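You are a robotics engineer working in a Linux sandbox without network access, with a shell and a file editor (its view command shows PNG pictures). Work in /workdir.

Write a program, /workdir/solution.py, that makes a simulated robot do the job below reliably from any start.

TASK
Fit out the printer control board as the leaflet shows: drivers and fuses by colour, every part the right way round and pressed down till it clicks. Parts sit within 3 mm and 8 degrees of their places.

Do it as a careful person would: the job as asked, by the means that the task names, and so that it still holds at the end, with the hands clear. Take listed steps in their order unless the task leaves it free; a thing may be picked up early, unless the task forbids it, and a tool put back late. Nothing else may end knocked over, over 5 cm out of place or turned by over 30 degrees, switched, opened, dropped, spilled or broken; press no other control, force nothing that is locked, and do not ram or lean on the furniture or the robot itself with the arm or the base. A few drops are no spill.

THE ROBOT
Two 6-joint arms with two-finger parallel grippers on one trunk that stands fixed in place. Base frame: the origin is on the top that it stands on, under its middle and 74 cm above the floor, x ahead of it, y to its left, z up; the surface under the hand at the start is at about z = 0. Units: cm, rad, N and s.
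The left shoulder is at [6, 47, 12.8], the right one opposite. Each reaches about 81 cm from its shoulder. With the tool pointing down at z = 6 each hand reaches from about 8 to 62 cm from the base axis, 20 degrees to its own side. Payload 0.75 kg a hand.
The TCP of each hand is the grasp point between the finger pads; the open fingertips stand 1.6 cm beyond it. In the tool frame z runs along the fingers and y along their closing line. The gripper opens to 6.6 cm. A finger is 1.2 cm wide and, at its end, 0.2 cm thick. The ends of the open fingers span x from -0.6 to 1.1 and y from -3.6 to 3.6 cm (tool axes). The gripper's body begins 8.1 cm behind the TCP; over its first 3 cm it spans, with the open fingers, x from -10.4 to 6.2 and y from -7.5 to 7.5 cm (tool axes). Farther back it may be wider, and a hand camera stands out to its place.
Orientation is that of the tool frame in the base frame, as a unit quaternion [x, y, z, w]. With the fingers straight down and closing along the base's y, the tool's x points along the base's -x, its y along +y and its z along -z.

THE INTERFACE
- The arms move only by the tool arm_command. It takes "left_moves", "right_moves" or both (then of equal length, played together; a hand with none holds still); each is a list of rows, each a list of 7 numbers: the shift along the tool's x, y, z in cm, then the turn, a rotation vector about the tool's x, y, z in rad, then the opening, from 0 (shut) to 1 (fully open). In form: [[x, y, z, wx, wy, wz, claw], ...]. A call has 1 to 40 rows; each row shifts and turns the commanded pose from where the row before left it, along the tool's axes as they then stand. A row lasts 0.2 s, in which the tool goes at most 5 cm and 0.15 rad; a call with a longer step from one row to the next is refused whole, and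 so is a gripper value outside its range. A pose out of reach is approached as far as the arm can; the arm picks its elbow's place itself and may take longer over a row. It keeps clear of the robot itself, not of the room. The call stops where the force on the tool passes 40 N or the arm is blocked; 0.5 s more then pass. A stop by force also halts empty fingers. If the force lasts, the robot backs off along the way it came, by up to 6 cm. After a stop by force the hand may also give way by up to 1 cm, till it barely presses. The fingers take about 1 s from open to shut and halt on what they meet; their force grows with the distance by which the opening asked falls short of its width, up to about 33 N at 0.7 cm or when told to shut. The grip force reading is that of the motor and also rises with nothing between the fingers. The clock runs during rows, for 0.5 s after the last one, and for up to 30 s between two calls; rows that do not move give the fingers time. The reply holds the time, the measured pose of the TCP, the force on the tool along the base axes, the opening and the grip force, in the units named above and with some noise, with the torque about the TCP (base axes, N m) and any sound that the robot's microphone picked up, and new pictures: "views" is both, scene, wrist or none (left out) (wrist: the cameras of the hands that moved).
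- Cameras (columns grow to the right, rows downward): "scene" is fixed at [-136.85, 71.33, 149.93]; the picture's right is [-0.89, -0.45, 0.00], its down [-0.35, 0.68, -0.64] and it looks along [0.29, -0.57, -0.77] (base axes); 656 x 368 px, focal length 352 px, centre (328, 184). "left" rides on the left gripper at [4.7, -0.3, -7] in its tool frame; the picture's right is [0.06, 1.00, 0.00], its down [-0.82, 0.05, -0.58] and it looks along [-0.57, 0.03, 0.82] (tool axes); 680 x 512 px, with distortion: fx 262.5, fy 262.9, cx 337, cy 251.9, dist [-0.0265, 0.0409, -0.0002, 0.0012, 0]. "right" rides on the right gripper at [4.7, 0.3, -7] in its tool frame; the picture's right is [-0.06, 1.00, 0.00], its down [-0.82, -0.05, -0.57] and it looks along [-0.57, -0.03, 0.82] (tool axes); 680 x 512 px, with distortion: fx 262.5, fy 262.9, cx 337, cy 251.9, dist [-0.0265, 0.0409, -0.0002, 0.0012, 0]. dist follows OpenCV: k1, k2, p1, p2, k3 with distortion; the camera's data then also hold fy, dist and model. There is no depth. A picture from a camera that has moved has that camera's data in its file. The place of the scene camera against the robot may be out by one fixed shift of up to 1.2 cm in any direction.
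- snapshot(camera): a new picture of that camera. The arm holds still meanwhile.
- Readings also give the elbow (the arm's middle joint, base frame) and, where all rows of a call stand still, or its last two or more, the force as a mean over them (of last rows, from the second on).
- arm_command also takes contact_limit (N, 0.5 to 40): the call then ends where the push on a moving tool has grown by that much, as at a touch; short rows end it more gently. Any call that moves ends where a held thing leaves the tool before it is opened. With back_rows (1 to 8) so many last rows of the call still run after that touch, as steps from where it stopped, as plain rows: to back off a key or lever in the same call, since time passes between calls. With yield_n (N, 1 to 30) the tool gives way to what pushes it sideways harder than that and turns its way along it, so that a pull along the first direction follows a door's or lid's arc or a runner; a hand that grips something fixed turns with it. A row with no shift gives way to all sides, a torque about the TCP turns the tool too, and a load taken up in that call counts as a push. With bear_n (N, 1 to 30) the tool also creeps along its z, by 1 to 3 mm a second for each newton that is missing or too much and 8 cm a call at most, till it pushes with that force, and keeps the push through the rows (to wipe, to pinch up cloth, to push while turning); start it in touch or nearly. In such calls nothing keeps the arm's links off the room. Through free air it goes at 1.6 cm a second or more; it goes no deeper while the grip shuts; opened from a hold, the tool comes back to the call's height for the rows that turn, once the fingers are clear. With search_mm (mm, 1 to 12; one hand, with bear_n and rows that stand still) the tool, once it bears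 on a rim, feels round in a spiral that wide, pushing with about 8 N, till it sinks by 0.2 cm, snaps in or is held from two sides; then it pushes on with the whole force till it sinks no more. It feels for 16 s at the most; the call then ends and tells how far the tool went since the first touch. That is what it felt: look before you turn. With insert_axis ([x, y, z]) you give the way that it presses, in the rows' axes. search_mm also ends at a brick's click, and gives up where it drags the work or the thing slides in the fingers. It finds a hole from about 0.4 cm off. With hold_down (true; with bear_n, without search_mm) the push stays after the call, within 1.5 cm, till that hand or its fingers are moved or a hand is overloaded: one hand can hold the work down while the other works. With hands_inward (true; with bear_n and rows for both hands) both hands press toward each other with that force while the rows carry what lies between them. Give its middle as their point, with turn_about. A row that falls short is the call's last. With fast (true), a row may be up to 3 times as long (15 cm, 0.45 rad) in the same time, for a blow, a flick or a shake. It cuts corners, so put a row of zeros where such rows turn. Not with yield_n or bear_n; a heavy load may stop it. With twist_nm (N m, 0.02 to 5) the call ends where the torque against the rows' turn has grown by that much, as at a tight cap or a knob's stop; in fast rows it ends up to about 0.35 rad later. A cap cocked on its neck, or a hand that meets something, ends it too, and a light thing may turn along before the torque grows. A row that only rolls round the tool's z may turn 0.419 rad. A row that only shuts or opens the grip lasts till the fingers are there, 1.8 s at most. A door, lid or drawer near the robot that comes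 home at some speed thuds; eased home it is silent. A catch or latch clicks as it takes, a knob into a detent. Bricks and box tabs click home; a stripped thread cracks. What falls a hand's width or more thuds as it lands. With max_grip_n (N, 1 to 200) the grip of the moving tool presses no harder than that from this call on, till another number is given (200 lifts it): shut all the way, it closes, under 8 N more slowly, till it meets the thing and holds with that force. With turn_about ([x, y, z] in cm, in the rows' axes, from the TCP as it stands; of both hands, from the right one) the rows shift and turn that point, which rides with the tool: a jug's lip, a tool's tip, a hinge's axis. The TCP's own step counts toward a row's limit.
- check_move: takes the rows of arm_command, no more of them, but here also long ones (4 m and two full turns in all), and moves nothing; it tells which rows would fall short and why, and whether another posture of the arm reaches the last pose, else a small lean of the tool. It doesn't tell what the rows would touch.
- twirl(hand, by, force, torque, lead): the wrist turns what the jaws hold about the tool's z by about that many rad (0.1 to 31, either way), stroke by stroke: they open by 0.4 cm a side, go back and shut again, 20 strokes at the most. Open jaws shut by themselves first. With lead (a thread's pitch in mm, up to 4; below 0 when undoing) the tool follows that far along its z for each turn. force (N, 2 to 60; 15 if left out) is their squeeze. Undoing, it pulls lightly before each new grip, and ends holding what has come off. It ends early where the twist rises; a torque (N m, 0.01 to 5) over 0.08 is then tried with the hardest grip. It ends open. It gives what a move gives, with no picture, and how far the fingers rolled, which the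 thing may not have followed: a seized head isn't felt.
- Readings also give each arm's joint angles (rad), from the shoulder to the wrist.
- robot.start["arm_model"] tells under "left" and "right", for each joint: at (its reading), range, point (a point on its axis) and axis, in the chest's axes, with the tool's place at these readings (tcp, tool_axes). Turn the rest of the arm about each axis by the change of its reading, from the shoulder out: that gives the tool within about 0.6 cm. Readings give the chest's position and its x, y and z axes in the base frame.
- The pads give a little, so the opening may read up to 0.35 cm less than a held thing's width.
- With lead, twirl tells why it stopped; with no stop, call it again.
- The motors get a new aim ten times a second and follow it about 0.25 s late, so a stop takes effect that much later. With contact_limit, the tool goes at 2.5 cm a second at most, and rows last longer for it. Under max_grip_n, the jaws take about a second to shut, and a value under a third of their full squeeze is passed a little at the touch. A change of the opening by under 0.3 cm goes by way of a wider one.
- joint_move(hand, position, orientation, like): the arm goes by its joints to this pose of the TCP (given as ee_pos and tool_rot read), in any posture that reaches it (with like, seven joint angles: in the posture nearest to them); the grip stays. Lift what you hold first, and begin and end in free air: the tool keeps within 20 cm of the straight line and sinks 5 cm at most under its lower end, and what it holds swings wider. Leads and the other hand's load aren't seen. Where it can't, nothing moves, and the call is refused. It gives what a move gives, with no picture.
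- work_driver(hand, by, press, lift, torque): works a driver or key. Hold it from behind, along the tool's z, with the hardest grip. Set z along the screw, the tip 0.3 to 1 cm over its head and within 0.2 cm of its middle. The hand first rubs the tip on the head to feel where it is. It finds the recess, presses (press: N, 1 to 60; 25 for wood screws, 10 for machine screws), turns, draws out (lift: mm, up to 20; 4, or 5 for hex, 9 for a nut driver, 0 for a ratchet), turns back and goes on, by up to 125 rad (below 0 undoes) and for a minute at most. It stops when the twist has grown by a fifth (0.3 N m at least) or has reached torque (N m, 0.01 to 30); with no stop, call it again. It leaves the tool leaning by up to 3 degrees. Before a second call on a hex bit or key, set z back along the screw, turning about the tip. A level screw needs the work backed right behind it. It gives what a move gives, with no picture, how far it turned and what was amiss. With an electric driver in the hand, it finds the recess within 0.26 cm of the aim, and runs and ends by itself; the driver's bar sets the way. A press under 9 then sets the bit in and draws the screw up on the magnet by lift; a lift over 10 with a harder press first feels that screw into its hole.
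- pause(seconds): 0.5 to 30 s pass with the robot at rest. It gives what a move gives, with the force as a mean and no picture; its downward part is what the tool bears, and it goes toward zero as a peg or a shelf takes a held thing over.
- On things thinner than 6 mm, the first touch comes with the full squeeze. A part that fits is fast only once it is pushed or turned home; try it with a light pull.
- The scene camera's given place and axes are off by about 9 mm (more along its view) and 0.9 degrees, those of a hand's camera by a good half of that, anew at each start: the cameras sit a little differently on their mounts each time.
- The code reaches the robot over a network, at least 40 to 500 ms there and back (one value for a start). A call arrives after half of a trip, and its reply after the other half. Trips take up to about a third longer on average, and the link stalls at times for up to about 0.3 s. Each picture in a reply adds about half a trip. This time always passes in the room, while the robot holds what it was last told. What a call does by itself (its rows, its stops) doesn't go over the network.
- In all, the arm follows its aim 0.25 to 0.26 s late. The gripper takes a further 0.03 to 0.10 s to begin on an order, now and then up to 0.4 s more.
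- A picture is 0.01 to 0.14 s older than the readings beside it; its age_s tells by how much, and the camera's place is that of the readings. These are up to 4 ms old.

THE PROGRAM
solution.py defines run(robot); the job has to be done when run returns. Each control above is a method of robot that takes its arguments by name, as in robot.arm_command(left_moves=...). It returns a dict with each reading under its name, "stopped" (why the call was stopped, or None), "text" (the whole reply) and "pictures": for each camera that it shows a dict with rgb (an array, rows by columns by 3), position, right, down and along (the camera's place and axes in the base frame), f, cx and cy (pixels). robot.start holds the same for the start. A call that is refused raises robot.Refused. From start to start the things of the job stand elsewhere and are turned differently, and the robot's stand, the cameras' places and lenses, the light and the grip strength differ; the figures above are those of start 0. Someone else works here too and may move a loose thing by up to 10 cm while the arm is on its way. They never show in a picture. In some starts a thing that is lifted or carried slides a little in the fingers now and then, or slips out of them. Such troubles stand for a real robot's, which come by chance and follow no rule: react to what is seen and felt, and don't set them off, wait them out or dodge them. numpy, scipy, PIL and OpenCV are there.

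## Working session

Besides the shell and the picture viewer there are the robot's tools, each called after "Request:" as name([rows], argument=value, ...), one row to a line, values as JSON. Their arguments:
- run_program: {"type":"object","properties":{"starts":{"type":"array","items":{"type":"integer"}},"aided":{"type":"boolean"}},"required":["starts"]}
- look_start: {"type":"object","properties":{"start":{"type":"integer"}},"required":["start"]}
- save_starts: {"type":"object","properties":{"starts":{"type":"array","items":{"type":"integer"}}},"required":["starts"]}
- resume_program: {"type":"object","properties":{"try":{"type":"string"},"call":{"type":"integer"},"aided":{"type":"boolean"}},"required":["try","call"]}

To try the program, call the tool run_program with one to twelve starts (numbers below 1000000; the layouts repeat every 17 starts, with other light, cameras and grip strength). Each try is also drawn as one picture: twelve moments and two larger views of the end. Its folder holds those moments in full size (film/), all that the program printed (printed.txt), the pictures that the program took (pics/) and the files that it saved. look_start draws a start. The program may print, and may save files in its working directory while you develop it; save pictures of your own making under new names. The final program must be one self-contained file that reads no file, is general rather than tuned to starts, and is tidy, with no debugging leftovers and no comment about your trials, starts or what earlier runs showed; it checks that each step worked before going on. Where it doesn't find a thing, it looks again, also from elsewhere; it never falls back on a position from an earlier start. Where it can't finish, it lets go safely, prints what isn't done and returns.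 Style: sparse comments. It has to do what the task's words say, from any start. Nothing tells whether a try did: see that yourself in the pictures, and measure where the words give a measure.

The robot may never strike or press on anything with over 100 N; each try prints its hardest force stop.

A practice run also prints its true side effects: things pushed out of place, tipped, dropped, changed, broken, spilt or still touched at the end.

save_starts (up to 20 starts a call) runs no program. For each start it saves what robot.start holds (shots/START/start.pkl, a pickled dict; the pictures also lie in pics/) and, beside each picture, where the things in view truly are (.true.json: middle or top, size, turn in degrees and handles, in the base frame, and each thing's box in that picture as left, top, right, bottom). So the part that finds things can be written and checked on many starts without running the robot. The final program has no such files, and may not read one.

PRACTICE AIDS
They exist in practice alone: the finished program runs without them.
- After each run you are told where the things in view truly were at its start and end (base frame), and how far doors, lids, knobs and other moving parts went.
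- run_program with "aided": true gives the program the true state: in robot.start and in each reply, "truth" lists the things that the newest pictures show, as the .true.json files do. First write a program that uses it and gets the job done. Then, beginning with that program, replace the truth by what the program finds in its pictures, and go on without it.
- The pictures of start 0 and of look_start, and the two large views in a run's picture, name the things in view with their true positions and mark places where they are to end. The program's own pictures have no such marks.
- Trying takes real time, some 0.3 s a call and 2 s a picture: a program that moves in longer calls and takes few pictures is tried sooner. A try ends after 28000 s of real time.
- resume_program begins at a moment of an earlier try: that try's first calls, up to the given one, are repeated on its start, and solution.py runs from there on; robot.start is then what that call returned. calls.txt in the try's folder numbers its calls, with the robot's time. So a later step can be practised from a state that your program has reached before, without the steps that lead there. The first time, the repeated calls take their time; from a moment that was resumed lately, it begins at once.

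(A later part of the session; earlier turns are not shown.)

```bash
cd /workdir; ./py dev/summ.py 022; for s in 20 21; do echo == $s; grep -n "sink" -A3 runs/022_start$s/out.txt | grep -v "exam\|stock\|--" | cut -c1-150 | head -90; done
```

```text
== 022_start20 L 3
  26 redD         E2.9
  28 purpleD      E2.9 plan2.9 g2 d0/-2 * p11 E2.7 OK
  50 redD         E2.9 plan3.0 g2 d1/-1 * p11 E2.8 OK
  72 yellowD      E2.9 plan3.9 g1 d1/-4 * p11 E2.9 OK
  93 pinkD        E2.9 plan3.5 g2 d0/-1 * p11 E2.4 OK
 113 sink purpleD E2.9 plan2.0 g1 d1/-1 * p11 OK
 132 sink redD    E2.9 plan2.2 g2 * d1/-1 OK
 150 sink yellowD E2.9 plan2.2 g2 d1/-1 * p11 OK
 171 sink pinkD   E2.9 plan3.4 g1 d1/-3 * p11 OK
 193 radio        E2.9 plan3.4 g1 d1/-2 p11 p17 * p23 OK
 216 brown fuse   E1.2 E1.2 E1.1 E1.3 E1.6 E1.4 E1.6 E1.5 E2.0 stage3.6 g1 E2.3 plan7.3 g1 d2/-4 p11 * p17 E2.5 OK
 268 red fuse     E2.8 stage4.6 g1 E2.9 plan7.0 g1 d1/-5 p11 * p17 E2.3 E2.3 OK
 309 blue fuse    E2.9 plan7.9 g1 d0/-4 * p11 OK
 328 wide plug    E2.6 plan2.1 g1 d1/-3 p11 p17 * p23 E2.7 OK
 353 narrow plug  E2.2 E2.3 E2.2 stage2.6 g1 E2.1 E2.3 E2.4 plan5.4 g2 d2/-6 p11 p17 * p23 OK
 395 relay        E2.9 E2.9 plan2.0 g1 d1/-2 p11 * p17 OK
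 416 stick        E3.7 plan2.0 g1 d0/-8 p11 * p17 OK
 436 card         E2.8 plan2.8 g3 d1/-6 p11 * p17 OK
final radio module z2.2 T2; blue fuse z2.5 T2;
== 022_start21 L 4
  26 purpleD      E2.9 E2.9 plan2.9 g1 d5/-2 p11 p17 p23 p29 TROUBLE(not go in) E2.9 plan2.9 g1 d0/-2 * p11 OK
  71 redD         E2.9 plan3.4 g1 d0/-2 * p11 OK
  90 yellowD      E2.9 E2.9 plan3.0 g1 d0/-2 * p11 OK
 107 pinkD        E3.7 plan3.6 g2 d1/-2 * p11 E2.9 OK
 130 sink purpleD E2.9 plan2.3 g1 * POP d0/1 p11 p17 p23 p29 E3.7 p11 p17 p23 p29 home E3.7 p11 p17 p23 p29 home E3.6 OK
 181 sink redD    E2.9 plan2.2 g2 d1/-1 * p11 OK
 204 sink yellowD E2.8 E2.8 plan2.3 g1 * POP d0/-0 p11 p17 p23 p29 POP STOP E3.7 p11 p17 p23 p29 home E3.7 p11 p17 p23 p29 home E3.7 OK AGAIN p11 p17 p23 p29 home AGAIN p11 p17 p23 p29 home AGAIN p11 p17 p23 p29
 280 sink redD    home AGAIN p11 p17 p23 p29 home
 291 pinkD        AGAIN p11 p17 p23 p29 home AGAIN p11 p17 p23 p29 home AGAIN p11 p17 p23 p29
 321 sink yellowD home AGAIN p11 p17 p23 p29 home AGAIN p11 p17 p23 p29
 342 sink redD    home AGAIN p11 p17 p23 p29 home
 353 pinkD        AGAIN p11 p17 p23 p29 home AGAIN p11 p17 p23 p29 home
 377 sink pinkD   E2.9 plan2.7 g2 d1/-1 * p11 OK
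 399 radio        E2.8 plan3.7 g0 d1/-3 p11 * p17 OK
 417 brown fuse   E2.9 plan6.5 g4 d1/-4 p11 * p17 OK
 438 red fuse     E2.9 plan6.8 g1 d0/-4 p11 * p17 OK
 458 blue fuse    E2.9 plan6.9 g1 d0/-3 * p11 OK
 477 wide plug    E2.7 plan2.1 g0 d1/-6 p11 * p17 OK
 495 narrow plug  E2.6 plan2.0 g0 d1/-6 p11 * p17 OK
 513 relay        E2.9 plan2.1 g2 d1/-4 p11 p17 * p23 OK
 532 stick        E3.7 plan2.0 g2 d0/-6 p11 * p17 OK
 555 card         E2.9 plan2.7 g1 d1/-9 p11 * p17 OK
final wide plug z2.6 T2;
== 022_start23 L 6
  26 purpleD      E2.6 plan2.9 g1 * d0/-0 E2.5 OK
  47 redD         E2.9 plan2.9 g1 d0/-1 * p11 E2.9 p11 p17 p23 p29 home E3.1 OK
  83 yellowD      E2.9 plan4.0 g0 * d0/-1 OK
 102 pinkD        E2.8 plan4.6 g1 * d0/-1 OK
 121 sink purpleD E2.9 plan2.1 g1 d0/-1 * p11 OK
 139 sink redD    E2.9 plan2.1 g1 d0/-2 * p11 OK
 158 sink yellowD E2.9 plan3.0 g1 * d0/-1 POP E3.7 p11 p17 p23 p29 home E3.7 p11 p17 p23 p29 home E3.7 OK
 200 sink pinkD   E2.9 plan2.1 g1 d1/-0 * p11 OK
 220 radio        E1.9 plan4.4 g0 d1/-4 p11 * p17 E2.9 E3.5 OK
 243 brown fuse   E2.9 E2.9 stage3.6 g1 E2.9 plan6.4 g1 d1/-3 p11 * p17 OK
 277 red fuse     E2.9 E2.8 plan6.8 g0 d1/-4 * p11 E2.6 p11 p17 p23 p29 home E2.7 OK
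 309 blue fuse    E2.9 plan6.2 g2 d2/-3 * p11 E2.4 OK
 332 wide plug    E2.7 plan2.0 g3 d1/-5 p11 p17 * p23 E2.6 OK
 356 narrow plug  E2.7 plan2.1 g4 d2/-5 p11 * p17 OK
 378 relay        E2.9 plan2.0 g1 d1/-6 p11 p17 * p23 OK
 400 stick        E3.7 plan2.1 g0 d0/-8 p11 * p17 OK
 420 card         E2.9 plan3.2 g1 d2/-6 p11 p17 * p23 OK
final 
== 022_start27 L 10
  26 sink pinkD   E2.9
  29 wide plug    E0.9 E0.6 E0.0 E0.8 E0.8 TROUBLE(plug not found)
  65 purpleD      E2.9 plan2.8 g1 d0/-2 * p11 OK
  83 redD         E2.9 plan3.4 g2 d0/-2 p11 p17 p23 p29 E2.9 * p11 home E3.0 OK
 118 yellowD      E2.9 plan2.9 g1 STOP d1/-2 p11 p17 p23 p29 E2.9 E2.9 plan3.6 g1 d1/-2 * p11 E2.9 OK
 168 pinkD        E2.9 plan3.2 g3 * d1/-0 OK
 188 sink purpleD E2.9 plan2.1 g2 d1/-0 * p11 OK
 210 sink redD    E2.9 plan2.2 g2 * POP d0/-1 p11 p17 p23 p29 E3.7 p11 p17 p23 p29 home E3.7 p11 p17 p23 p29 home E3.7 OK
 261 sink yellowD E2.9 plan2.2 g4 * d0/-1 E3.7 OK
 283 sink pinkD   E2.9 plan2.3 g1 d0/-1 * p11 OK
 302 radio        E2.9 plan3.9 g3 d2/-2 p11 * p17 E3.5 OK
 326 brown fuse   E2.8 stage4.9 g1 SLID E2.9 stage3.7 g1 E2.6 stage3.6 g1 E2.9 stage3.7 g3 E2.9 stage3.7 g1 E2.9 stage3.6 g1 E2.6 stage3.6 g7
 443 red fuse     E2.9 plan7.2 g1 d1/-4 * p11 E2.3 OK
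 465 blue fuse    E2.9 stage3.5 g1 E2.9 plan7.0 g0 d1/-5 * p11 E2.4 OK
 502 wide plug    E2.6 plan2.1 g2 d1/-6 p11 * p17 OK
 524 narrow plug  E2.6 plan2.0 g1 d1/-4 p11 * p17 OK
 546 relay        E2.9 plan2.0 g2 d0/-4 p11 p17 * p23 OK
 570 stick        E3.7 plan2.0 g1 d1/-7 p11 * p17 OK
 589 card         E3.1 plan2.6 g1 d1/-10 p11 * p17 OK
final blue fuse z2.5 T2; radio module z2.2 T2; brown fuse z0.3 T90;
== 20
3-26 holder 0 [1.6 -0.6 -0.0]
74:113 plan sink purple driver right 2.08 tip [0.0 -0.0 5.4] dir [0.0 0.0 -1.0] w 1.91 3.01
75:116 pre sink purple driver fit 1.74 a 0.97 d [0.6 -0.5 0.2] 0 err [6.1 -4.0 -0.1] T0 y180
76:119 grip sink purple driver miss 0.06 width -0.07 off [-0.3 0.5 -0.5]
77:120 held sink purple driver fit 1.75 a 0.94 d [-0.1 0.5 -0.1] 0 err [5.6 -3.5 -0.1] T0 y180 gain -0.08 by [-0.9 0.0 -3.7]
78:123 held sink purple driver fit 1.21 a 0.94 d [0.3 -0.0 -0.2] 0 err [5.9 -2.7 -0.7] T0 y180 gain -0.02 by [-1.5 -0.2 -7.6]
79:123 hover sink purple driver board [-0.2 0.0 1.0]
80:124 poise sink purple driver miss [0.6 1.3 1.3 -0.3]
81:125 poise sink purple driver miss [0.3 0.6 3.5 0.0]
82:126 poise sink purple driver miss [-0.5 0.6 3.8 0.1]
83:127 down sink purple driver miss [-0.7 -0.6 -0.7 -0.0]
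84-128 heard snap
85-128 press 11 2.18 [-0.2 1.2] [4.7 8.5 13.1] True
86:128 pressed sink purple driver miss [-0.9 0.6 1.4 0.0] click True
87:130 check sink purple driver fit 1.31 a 0.96 d [0.6 -0.6 -0.7] 5 err [6.0 -2.7 -0.3] T0 y-180
88:130 done sink purple driver
90:132 plan sink red driver right 2.28 tip [0.0 -0.0 5.4] dir [0.0 0.0 -1.0] w 1.91 3.01
91:135 pre sink red driver fit 1.64 a 0.95 d [0.4 -0.1 0.2] 0 err [6.8 -3.5 -0.3] T0 y-1
92:138 grip sink red driver miss 0.06 width -0.08 off [-1.1 -1.1 -1.1]
93:139 held sink red driver fit 1.41 a 0.90 d [-0.5 0.4 -0.3] 0 err [6.6 -3.5 -1.0] T1 y-0 gain -0.07 by [-2.6 1.9 -14.4]
94:142 held sink red driver fit 1.46 a 0.94 d [1.0 -0.0 0.2] 0 err [6.4 -2.5 -0.9] T1 y-0 gain 0.13 by [-1.3 -0.2 -6.1]
95:142 hover sink red driver board [0.2 -0.0 -0.9]
96:143 poise sink red driver miss [1.1 1.2 2.8 0.1]
97:144 poise sink red driver miss [-0.6 0.9 3.1 0.1]
98:145 poise sink red driver miss [-0.4 0.6 3.3 0.0]
99-146 heard snap
100:146 down sink red driver miss [-1.0 0.6 -0.9 0.1]
101:146 pressed sink red driver miss [-1.0 0.6 -0.9 0.1] click True
102:148 check sink red driver fit 2.10 a 0.97 d [0.4 -0.3 1.1] 3 err [5.8 -2.6 -0.1] T0 y-0
103:148 done sink red driver
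105:150 plan sink yellow driver right 2.25 tip [0.0 -0.2 6.2] dir [0.0 -0.1 -1.0] w 1.91 3.01
106:153 pre sink yellow driver fit 1.82 a 0.97 d [-0.3 -0.4 0.6] 1 err [3.6 -3.6 0.7] T0 y179
107:158 grip sink yellow driver miss 0.09 width -0.07 off [-0.8 0.7 -1.9]
108:159 held sink yellow driver fit 1.74 a 0.96 d [0.2 -0.0 -0.4] 0 err [4.2 -4.5 0.5] T0 y179 gain -0.05 by [0.6 0.3 5.0]
109:162 held sink yellow driver fit 1.21 a 0.86 d [0.2 -0.0 -0.2] 0 err [6.0 -2.4 -0.2] T1 y180 gain -0.00 by [-0.4 0.3 -1.3]
110:162 hover sink yellow driver board [-0.1 -0.3 0.5]
111:163 poise sink yellow driver miss [1.6 0.1 1.2 -0.2]
112:164 poise sink yellow driver miss [0.4 -0.0 2.6 -0.1]
113:165 down sink yellow driver miss [0.1 0.8 -0.8 0.1]
114-166 heard snap
115-166 press 11 1.31 [-0.5 -0.6] [3.7 6.4 8.9] True
116:166 pressed sink yellow driver miss [-0.4 0.2 0.5 0.4] click True
117:168 check sink yellow driver fit 1.42 a 0.95 d [1.0 -0.3 0.9] 1 err [5.9 -2.5 1.4] T0 y180
118:168 done sink yellow driver
120:171 plan sink pink driver left 3.41 tip [2.9 0.0 6.7] dir [0.3 0.0 -1.0] w 1.36 2.46
121:175 pre sink pink driver fit 1.25 a 0.93 d [-0.2 0.1 0.7] 0 err [7.3 -2.1 0.3] T0 y0
122:179 grip sink pink driver miss 0.02 width -0.09 off [0.7 -0.6 0.0]
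123:180 held sink pink driver fit 1.61 a 0.97 d [2.0 -0.1 -1.5] 0 err [8.2 -2.2 -1.9] T0 y0 gain 0.36 by [-0.9 3.6 -5.2]
124:184 held sink pink driver fit 1.23 a 0.97 d [0.2 -0.4 1.3] 0 err [5.8 -1.8 0.5] T1 y-0 gain -0.04 by [-0.8 -1.2 6.2]
125:184 hover sink pink driver board [0.7 1.5 -0.0]
126:185 poise sink pink driver miss [0.5 -0.7 1.9 -0.2]
127:186 poise sink pink driver miss [0.1 -0.6 1.7 -0.1]
128:187 down sink pink driver miss [-0.0 1.4 -2.6 0.0]
129-188 heard snap
130-188 press 11 1.17 [-0.2 -0.8] [7.2 -15.6 13.9] True
131:188 pressed sink pink driver miss [-0.2 0.5 -1.4 -0.1] click True
132:190 check sink pink driver fit 1.49 a 0.97 d [0.1 -0.7 0.9] 1 err [6.3 -1.3 1.4] T0 y-1
133:190 done sink pink driver
135-193 plan radio right 3.47 tip [0.0 0.0 6.2] dir [0.0 0.0 -1.0] w 1.57 2.67
136-196 pre radio fit 1.07 a 0.96 d [0.2 -0.1 0.6] 0 err [4.4 -4.1 -0.3] T0 y-0
== 21
5-26 plan purple driver left 2.92 tip [0.0 0.0 7.1] dir [0.0 0.0 -1.0] w 1.54 2.64
86:130 plan sink purple driver right 2.33 tip [0.0 0.4 4.7] dir [0.0 0.1 -1.0] w 1.91 3.01
87:133 pre sink purple driver fit 1.57 a 0.97 d [-0.3 -0.3 0.1] 0 err [0.9 -1.1 0.5] T0 y-180
88:138 grip sink purple driver miss 0.10 width -0.08 off [0.7 -0.2 -1.2]
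89:139 held sink purple driver fit 1.98 a 0.96 d [0.2 0.1 0.0] 0 err [0.9 -1.4 0.7] T1 y180 gain -0.01 by [-0.6 -0.2 -3.1]
90:142 held sink purple driver fit 0.88 a 0.93 d [0.1 -0.0 0.5] 0 err [3.5 -2.9 -0.2] T1 y180 gain -0.03 by [-0.4 -1.0 -3.6]
91:142 hover sink purple driver board [1.5 -0.0 0.5]
92:143 poise sink purple driver miss [0.9 0.7 2.9 0.0]
93:144 poise sink purple driver miss [0.1 0.6 4.0 0.1]
94-145 heard snap
95-145 heard pop
96:145 down sink purple driver miss [0.4 0.1 1.0 -0.2]
97-146 press 11 0.19 [0.1 -0.0] [6.4 12.1 14.3] False
98-147 press 17 0.28 [0.1 -0.0] [1.1 5.2 17.2] False
99-148 press 23 0.36 [0.1 -0.1] [6.1 12.6 25.0] False
101:149 pressed sink purple driver miss [0.6 0.1 1.5 -0.2] click False
103-160 press 11 1.52 [0.6 -1.1] [-3.5 3.2 7.8] False
104-161 press 17 1.70 [0.4 -1.0] [-1.0 2.0 16.7] False
105-162 press 23 1.68 [0.6 -1.2] [-0.4 1.0 21.3] False
107:163 home sink purple driver click False off [-0.7 1.4 -2.0]
109-172 press 11 0.30 [-0.2 0.1] [1.9 -1.0 11.7] False
110-173 press 17 0.41 [-0.3 0.0] [5.3 -10.2 19.0] False
111-174 press 23 0.47 [-0.4 0.0] [2.7 -3.4 22.2] False
113:175 home sink purple driver click False off [-0.1 0.2 -0.7]
115:178 done sink purple driver
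117:181 plan sink red driver right 2.25 tip [0.0 -0.0 5.4] dir [0.0 0.0 -1.0] w 1.91 3.01
118:185 pre sink red driver fit 2.06 a 0.97 d [-0.4 -0.1 0.5] 0 err [1.8 -1.2 0.4] T0 y180
119:190 grip sink red driver miss 0.12 width -0.06 off [-1.4 0.2 -1.7]
120:191 held sink red driver fit 1.74 a 0.96 d [-0.6 0.1 -0.1] 0 err [1.8 -1.3 -0.2] T0 y180 gain -0.03 by [0.4 0.1 -1.5]
121:194 held sink red driver fit 0.62 a 0.73 d [0.0 -0.0 -0.1] 0 err [3.3 -2.8 -0.2] T0 y180 gain -0.15 by [-2.1 0.9 -13.2]
122:194 hover sink red driver board [1.1 0.0 0.1]
123:195 poise sink red driver miss [-0.8 -1.0 1.1 -0.2]
124:196 poise sink red driver miss [1.0 1.9 2.4 -0.0]
125:197 poise sink red driver miss [0.6 -0.8 2.4 -0.1]
126:198 down sink red driver miss [-0.3 -0.5 -0.8 -0.2]
127-199 heard snap
128-199 press 11 1.01 [0.5 0.6] [-3.2 -6.4 9.1] True
129:199 pressed sink red driver miss [0.3 0.2 0.2 -0.1] click True
130:201 check sink red driver fit 0.60 a 0.84 d [-0.3 -0.3 0.2] 2 err [2.8 -2.4 -0.3] T0 y180
131:201 done sink red driver
134:204 plan sink yellow driver left 2.34 tip [0.0 -0.0 5.4] dir [0.0 0.0 -1.0] w 1.91 3.01
135:207 pre sink yellow driver fit 2.07 a 0.97 d [-0.8 0.3 0.9] 1 err [5.6 -3.0 1.6] T0 y0
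136:209 grip sink yellow driver miss 0.03 width -0.07 off [-0.2 -0.6 0.1]
137:210 held sink yellow driver fit 1.81 a 0.96 d [-0.2 -0.1 0.2] 0 err [5.1 -3.8 1.9] T0 y0 gain -0.07 by [0.9 -0.6 4.4]
138:213 held sink yellow driver fit 0.86 a 0.91 d [0.2 0.0 0.2] 0 err [3.3 -1.8 -0.5] T1 y0 gain -0.08 by [-0.8 -0.7 -7.9]
139:213 hover sink yellow driver board [1.2 1.4 -0.7]
140:214 poise sink yellow driver miss [0.4 -0.5 3.1 0.1]
141-215 heard snap
142-215 heard pop
143:215 poise sink yellow driver miss [0.6 -0.0 5.1 0.0]
144:216 down sink yellow driver miss [0.5 0.0 -0.0 -0.1]
145-217 press 11 0.79 [-0.3 -0.1] [-1.3 2.8 9.9] False
146-218 press 17 0.89 [-0.5 -0.2] [2.6 -3.0 19.1] False
147-219 press 23 0.85 [-0.5 -0.2] [-3.8 7.6 20.0] False
149:220 pressed sink yellow driver miss [0.0 -0.2 1.0 -0.2] click False
150-221 heard pop
151-221 STOP stopped in row 2 (left hand): the force on the tool passed its limit at 40 N (the readings [4.7 -9.2 1.5]
153-232 press 11 0.47 [-0.1 -0.0] [4.3 7.9 12.2] False
154-233 press 17 0.52 [-0.2 -0.3] [5.6 8.8 19.2] False
155-234 press 23 0.53 [-0.1 -0.0] [5.5 10.2 24.6] False
157:235 home sink yellow driver click False off [-1.0 -1.3 -1.8]
159-244 press 11 0.31 [-0.1 -0.2] [3.3 5.1 13.9] False
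160-245 press 17 0.40 [0.2 0.1] [2.2 4.0 18.1] False
161-246 press 23 0.51 [0.4 0.3] [4.9 8.5 24.1] False
163:247 home sink yellow driver click False off [-0.9 -0.8 -0.7]
165:250 done sink yellow driver
166:250 AGAIN heat sink of the yellow driver
167-256 press 11 0.37 [-0.1 -0.2] [3.0 2.5 12.0] False
168-257 press 17 0.30 [-0.0 -0.3] [1.7 2.2 18.6] False
169-258 press 23 0.37 [0.1 -0.2] [7.0 10.2 25.9] False
171:259 home sink yellow driver click False off [-0.2 -0.5 -1.0]
172:260 AGAIN heat sink of the yellow driver
173-266 press 11 0.41 [0.0 -0.1] [0.4 1.5 13.0] False
174-267 press 17 0.49 [0.2 0.2] [-1.6 -3.3 16.5] False
175-268 press 23 0.49 [0.2 0.1] [5.7 8.1 24.7] False
177:269 home sink yellow driver click False off [-0.9 -0.5 -1.1]
178:270 AGAIN heat sink of the red driver
179-277 press 11 0.27 [0.0 -0.1] [-1.3 3.2 10.3] False
180-278 press 17 0.41 [0.0 -0.4] [0.6 -1.2 16.9] False
181-279 press 23 0.49 [-0.1 -0.2] [-3.7 5.8 20.5] False
183:280 home sink red driver click False off [-0.1 0.5 -1.2]
184:281 AGAIN heat sink of the red driver
185-287 press 11 0.52 [0.1 -0.3] [7.0 -11.7 13.8] False
186-288 press 17 0.52 [0.1 -0.5] [1.1 -1.5 16.9] False
187-289 press 23 0.69 [-0.2 -0.6] [1.8 -2.4 23.0] False
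189:290 home sink red driver click False off [-0.5 0.9 -1.2]
190-291 AGAIN pink driver
191-298 press 11 0.09 [0.0 -0.1] [-4.4 -7.6 9.7] False
192-299 press 17 0.09 [0.0 -0.1] [3.7 5.4 18.9] False
202:312 AGAIN heat sink of the yellow driver
```

```bash
cd /workdir; cat runs/02[12]*/out.txt | grep " held " | awk '{for(i=1;i<=NF;i++) if($i=="gain") g=$(i+1); if (g>0.2) print}' | cut -c1-170; grep -n "brown fuse" runs/022_start27/out.txt | cut -c1-190 | head -24; cat dev/replay.py | head -70; cat dev/t_plan.py
```

```text
180 held sink pink driver fit 1.61 a 0.97 d [2.0 -0.1 -1.5] 0 err [8.2 -2.2 -1.9] T0 y0 gain 0.36 by [-0.9 3.6 -5.2]
255 held brown fuse fit 0.52 a 0.84 d [-0.0 -0.1 -0.3] 0 err [5.7 -3.2 -0.1] T2 y-0 gain 0.22 by [0.3 5.7 -2.5]
408 held radio fit 0.22 a 0.68 d [-0.3 0.0 0.2] 0 err [1.4 -2.5 -1.1] T2 y-0 gain 0.25 by [-11.5 7.2 -26.1]
283 held red fuse fit 0.25 a 0.86 d [0.1 -0.9 -0.6] 0 err [0.8 0.7 -0.1] T90 y7 gain 0.29 by [4.0 -7.9 -0.8]
334 held brown fuse fit 0.50 a 0.95 d [0.1 -0.2 0.1] 0 err [-3.1 -1.0 -1.2] T90 y-124 gain 0.53 by [-2.0 13.1 45.9]
2:23 stock purple driver [37.0 22.7 0.5]; red driver [41.6 -0.2 0.2]; yellow driver [33.6 20.2 0.7]; pink driver [25.4 15.6 0.8]; heat sink [40.9 6.2 0.7]; heat sink [37.1 10.0 0.6]; heat si
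197:326 exam brown fuse fit 1.32 a 0.98 d [0.2 1.1 -0.1] 2 lead 1.30 B 2.80 at [6.8 -10.1 0.2] t90 err [-2.0 -1.8 -1.1] T90 y22
198:326 stage brown fuse right 4.94 tip [0.4 0.0 12.3] dir [-1.0 0.0 0.3] w 1.88 2.98 onward 6.88
199:329 pre brown fuse fit 0.85 a 0.96 d [-0.9 -0.0 -0.4] 0 err [-2.9 -1.9 -1.5] T90 y22
200:333 grip brown fuse miss 0.05 width -0.13 off [-0.2 -0.6 -0.7]
201:334 held brown fuse fit 0.50 a 0.95 d [0.1 -0.2 0.1] 0 err [-3.1 -1.0 -1.2] T90 y-124 gain 0.53 by [-2.0 13.1 45.9]
202:342 exam brown fuse fit 1.73 a 0.98 d [0.4 -0.7 -1.9] 2 lead 2.05 B 2.98 at [34.5 -0.1 0.2] t90 err [-1.5 -4.2 -1.2] T90 y43
203:342 stage brown fuse right 3.71 tip [0.3 0.0 12.4] dir [1.0 0.0 -0.0] w 1.88 2.98 onward 6.53
204:345 pre brown fuse fit 1.47 a 0.95 d [-0.2 0.2 0.3] 0 err [-1.7 -4.0 -0.9] T90 y41
205:348 grip brown fuse miss 0.04 width -0.09 off [0.1 0.7 -0.6]
206:349 held brown fuse fit 1.76 a 0.94 d [0.4 -0.3 -0.7] 0 err [-0.8 -5.0 -2.1] T90 y102 gain 0.06 by [-0.1 -3.5 11.5]
207:357 exam brown fuse fit 1.30 a 0.89 d [-0.6 -1.1 1.5] 3 lead 1.35 B 2.68 at [34.5 -0.1 0.2] t90 err [-1.7 -5.4 -0.8] T90 y111
208:357 stage brown fuse left 3.61 tip [0.3 0.0 12.4] dir [1.0 0.0 -0.0] w 1.88 2.98 onward 6.53
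209:361 pre brown fuse fit 1.91 a 0.95 d [0.7 2.6 0.0] 0 err [-1.0 -2.8 -0.7] T90 y54
210:366 grip brown fuse miss 0.10 width -0.10 off [-0.3 -0.8 1.0]
211:367 held brown fuse fit 1.44 a 0.94 d [-0.1 0.0 -0.3] 0 err [-0.9 -2.0 -0.5] T90 y-82 gain 0.05 by [-1.2 4.1 -8.0]
212:375 exam brown fuse fit 1.89 a 0.98 d [0.0 -0.0 -0.2] 3 lead 1.70 B 2.98 at [34.6 0.0 0.2] t90 err [-0.3 -3.0 -1.2] T90 y-29
213:375 stage brown fuse left 3.70 tip [0.3 0.0 12.4] dir [1.0 0.0 -0.0] w 1.88 2.98 onward 6.53
214:378 pre brown fuse fit 1.83 a 0.95 d [0.0 0.2 -0.1] 1 err [-0.3 -2.8 -1.2] T90 y-9
215:383 grip brown fuse miss 0.10 width -0.13 off [-1.5 -0.8 -1.9]
216:384 held brown fuse fit 1.47 a 0.94 d [-0.3 -0.1 -0.4] 0 err [-0.2 -2.2 -1.3] T90 y161 gain 0.06 by [-1.2 4.4 -7.1]
217:392 exam brown fuse fit 1.89 a 0.98 d [-0.1 -0.3 0.3] 3 lead 1.73 B 2.98 at [34.4 0.0 0.2] t90 err [-0.5 -2.8 -1.3] T90 y-18
218:392 stage brown fuse left 3.72 tip [0.3 0.0 12.4] dir [1.0 0.0 -0.0] w 1.88 2.98 onward 6.53
219:395 pre brown fuse fit 1.85 a 0.95 d [-0.3 0.1 0.2] 1 err [-0.8 -2.7 -1.1] T90 y-5
from calib import *
from d_arm import *
class Fake:
    def __init__(s,start): s.start=start
def dec(e): return dict(e,pictures={k:dict(p,rgb=img(e,k)) for k,p in e['pictures'].items()})
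def arm_views(L,side,tags=('survey',)):
    es=[dec(e) for e in L if e['side']==side and e['tag'] in tags]
    a=Arm(Fake(es[0]),side); vs=[]
    for e in es: a.read(e); v=a.view(); v.e=e; vs.append(v)
    a.learn_camera(vs); return a,vs
def notes(e,tag): return [d for t,d in e.get('notes',[]) if t==tag]
class Run:
    def __init__(s,f):
        s.L=L=load(f); s.arms={k:Arm(Fake(L[0]),k) for k in('left','right')}
        c=[d for e in L for d in notes(e,'calib')][-1]; s.place=c['place']; s.B=on_table(*s.place)
        for k,a in s.arms.items(): a.__dict__.update(c['arms'][k])
    def view(s,i):
        e=dec(s.L[i]); a=s.arms[[k for k in e['pictures'] if k!='scene'][0]]; a.read(e); v=a.view(); v.cam=a.camera(v.joints); v.e=e; v.i=i; return v
    def tagged(s,tag): return [(i,d) for i,e in enumerate(s.L) for d in notes(e,tag)]
def crop(v,p,r=48,size=190,gam=.75):
    x,y=v.project(carry(inv(v.cam),np.array(p,float))).astype(int)
    return cv2.resize(np.clip(255*(v.patch(v.rgb,x-r,y-r,x+r,y+r)/215)**gam,0,255).astype(np.uint8),(size,size),interpolation=cv2.INTER_CUBIC)
def fitpic(v,shape,T,r=55,scale=2,gain=1.3,more=()):
    x,y=v.project(carry(T,shape.middle)); x=np.clip(x,r,680-r); y=np.clip(y,r,512-r)
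    im=np.clip(v.patch(v.rgb,int(x-r),int(y-r),int(x+r),int(y+r))*gain,0,255).astype(np.uint8); im=cv2.resize(im,None,fx=scale,fy=scale,interpolation=cv2.INTER_CUBIC)
    win=(int(x-r),int(y-r),int(x-r)+2*r,int(y-r)+2*r); im=im[:2*r*scale,:2*r*scale]
    for s,t in [(shape,T),*more]:
        g=s.group[s.draw(v,t,win,scale)][:im.shape[0],:im.shape[1]]; e=(g!=np.roll(g,1,0))|(g!=np.roll(g,1,1)); im[e]=(im[e]*.4+np.array([255,0,255])*.6).astype(np.uint8)
    return im
NAMES={'motor driver':'driver','wide terminal plug':'wide plug','narrow terminal plug':'narrow plug','radio module':'radio','memory stick':'stick','memory card':'card'}
def kind_of(name):
    for a,b in NAMES.items(): name=name.replace(a,b)
    return KINDS.get(name)
def survey(n):
    L=load(glob.glob('/workdir/data/00[56]_start%d.pkl'%n)[0]); c=load('/workdir/data/survey_calib.pkl')[n]; vs=[]; arms=[]
    for side in('left','right'):
        es=[dec(e) for e in L if e['side']==side and e['tag']=='survey']; a=Arm(Fake(es[0]),side); a.__dict__.update(c['arms'][side]); arms.append(a)
        for e in es: a.read(e); v=a.view(); v.cam=v.camera; vs.append(v)
    return arms,vs,c['place'],load('/workdir/data/layouts.pkl')[n%17]
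def show(v,kind,T,more=(),size=260):
    c=inv(v.camera); p=carry(c@T,kind.shape.middle); r=int(v.focal[0]*(norm(kind.shape.size)/2+0.9)/p[2]); s=max(1,round(size/2/r))
    a=fitpic(v,kind.shape,c@T,r,s,1.25,[(sh,c@t) for sh,t in more]); x,y=v.project(p); x=np.clip(x,r,680-r); y=np.clip(y,r,512-r)
    b=np.clip(v.patch(v.rgb,int(x-r),int(y-r),int(x+r),int(y+r))*1.25,0,255).astype(np.uint8)
    return [cv2.resize(z,(size,size),interpolation=cv2.INTER_CUBIC) for z in(b,a)]
def truth_at(L,i,kind,p):
    for e in L[i::-1][:40]:
        c=[t for t in e.get('truth') or [] if kind_of(t['name']) is kind]
        if c: return min(c,key=lambda t:norm(t['centre']-p))
def final_truth(L):
    last={}
    for e in L:
        for t in e.get('truth') or []:
            if kind_of(t['name']) and t['name']!='heat sink': last[kind_of(t['name']).name]=t
    return last
def true_board(R):
    P=[(SOCKETS[k].middle[:2],np.array(t['centre'][:2])) for k,t in final_truth(R.L).items() if norm(carry(R.B,SOCKETS[k].middle)[:2]-t['centre'][:2])<0.8 and t['tilt']<3]
    a,b=map(np.array,zip(*P))
    return on_table(*least_squares(lambda x:(carry(on_table(*x),np.c_[a,0*a[:,0]])[:,:2]-b).ravel(),R.place,loss='soft_l1',f_scale=0.05).x)
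from replay import *
from j_job import *
import time
np.set_printoptions(precision=1,suppress=True)
LS=load('data/layouts.pkl'); C=load('data/survey_calib.pkl'); L0=load('data/013_start1.pkl')[0]
def make(n):
    F=Fitter(Fake(L0)); T=LS[n]; arms,vs,place,_=survey(n); c=Chart(vs,.6); H=c.holders()
    off=np.mean([H[t['name'][0]=='f'][:3,3]-t['centre'] for t in T if t['name'] in('driver holder','fuse holder')],0)*(1,1,0)
    F.board.place=place; F.holders=H; F.leaflets=c.leaflets()
    for t in T:
        k=kind_of(t['name'])
        if k:
            p=next(p for p in F.parts if p.kind is k and p.pose is None); R=rot(t['yaw']*DEG*Z)@rot(t['tilt']*DEG*(X if 'wide' in k.name else Y)); p.pose=frame(t['centre']+off-R@k.shape.middle,R); p.t=t
            p.pose=raised(p.pose,max(0,-carry(p.pose,k.shape.vertices)[:,2].min()))
    F.clutter=c.clutter(F.boxes()[1:]); return F
if __name__=='__main__':
  for n in map(int,sys.argv[1].split(',')):
    F=make(n); s=''; t00=time.process_time()
    for p in F.parts:
        if p.pose is None: continue
        t0=time.process_time(); B=F.board.pose; sp=F.space(p); seats=[B@p.seat@u for u in p.kind.turns]
        if F.stuck(p):
            fit=Space([(inv(B)@T,lo,hi,c) for T,lo,hi,c in F.boxes(p,PLATE)[1:] if norm(carry(T,np.add(lo,hi)/2)-p.middle)<14])
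            pl=plan_slide(F.arms,p.kind,p.pose,B,sp,fit,[])
            s+='\n  SLIDE %s %.1f'%(p.name,pl.cost)+(' %s w%.1f h%.2f n%d %s->%s turn %.0f'%(pl.arm.side,pl.width,pl.grasp[2,3],len(pl.way),(inv(B)@pl.way[0])[:2,3],(inv(B)@pl.way[-1])[:2,3],gap(pl.way[-1],pl.way[0])[5]/DEG) if pl.cost<np.inf else '')+' %.0fs;'%(time.process_time()-t0)
        else:
            pl=min(plan_moves(F.arms,p.kind,p.pose,seats,sp),key=COST)
            if pl.cost>6: s+=' %s t%d %.1f;'%(p.kind.name,p.t['tilt'],pl.cost)
            if pl.cost>9:
                a,b=plan_stopover(F.arms,p.kind,p.pose,seats,sp,F.free_spots(p),[]); s+='[%.1f %.1f %s %.0fs]'%(a.cost,b,a.cost<np.inf and (a.goal[:2,3],a.goal[2,:3]),time.process_time()-t0)
        p.pose=seats[0]
    print(n,len(F.clutter),'%.0fs'%(time.process_time()-t00),s.replace('array',''),flush=True)
```

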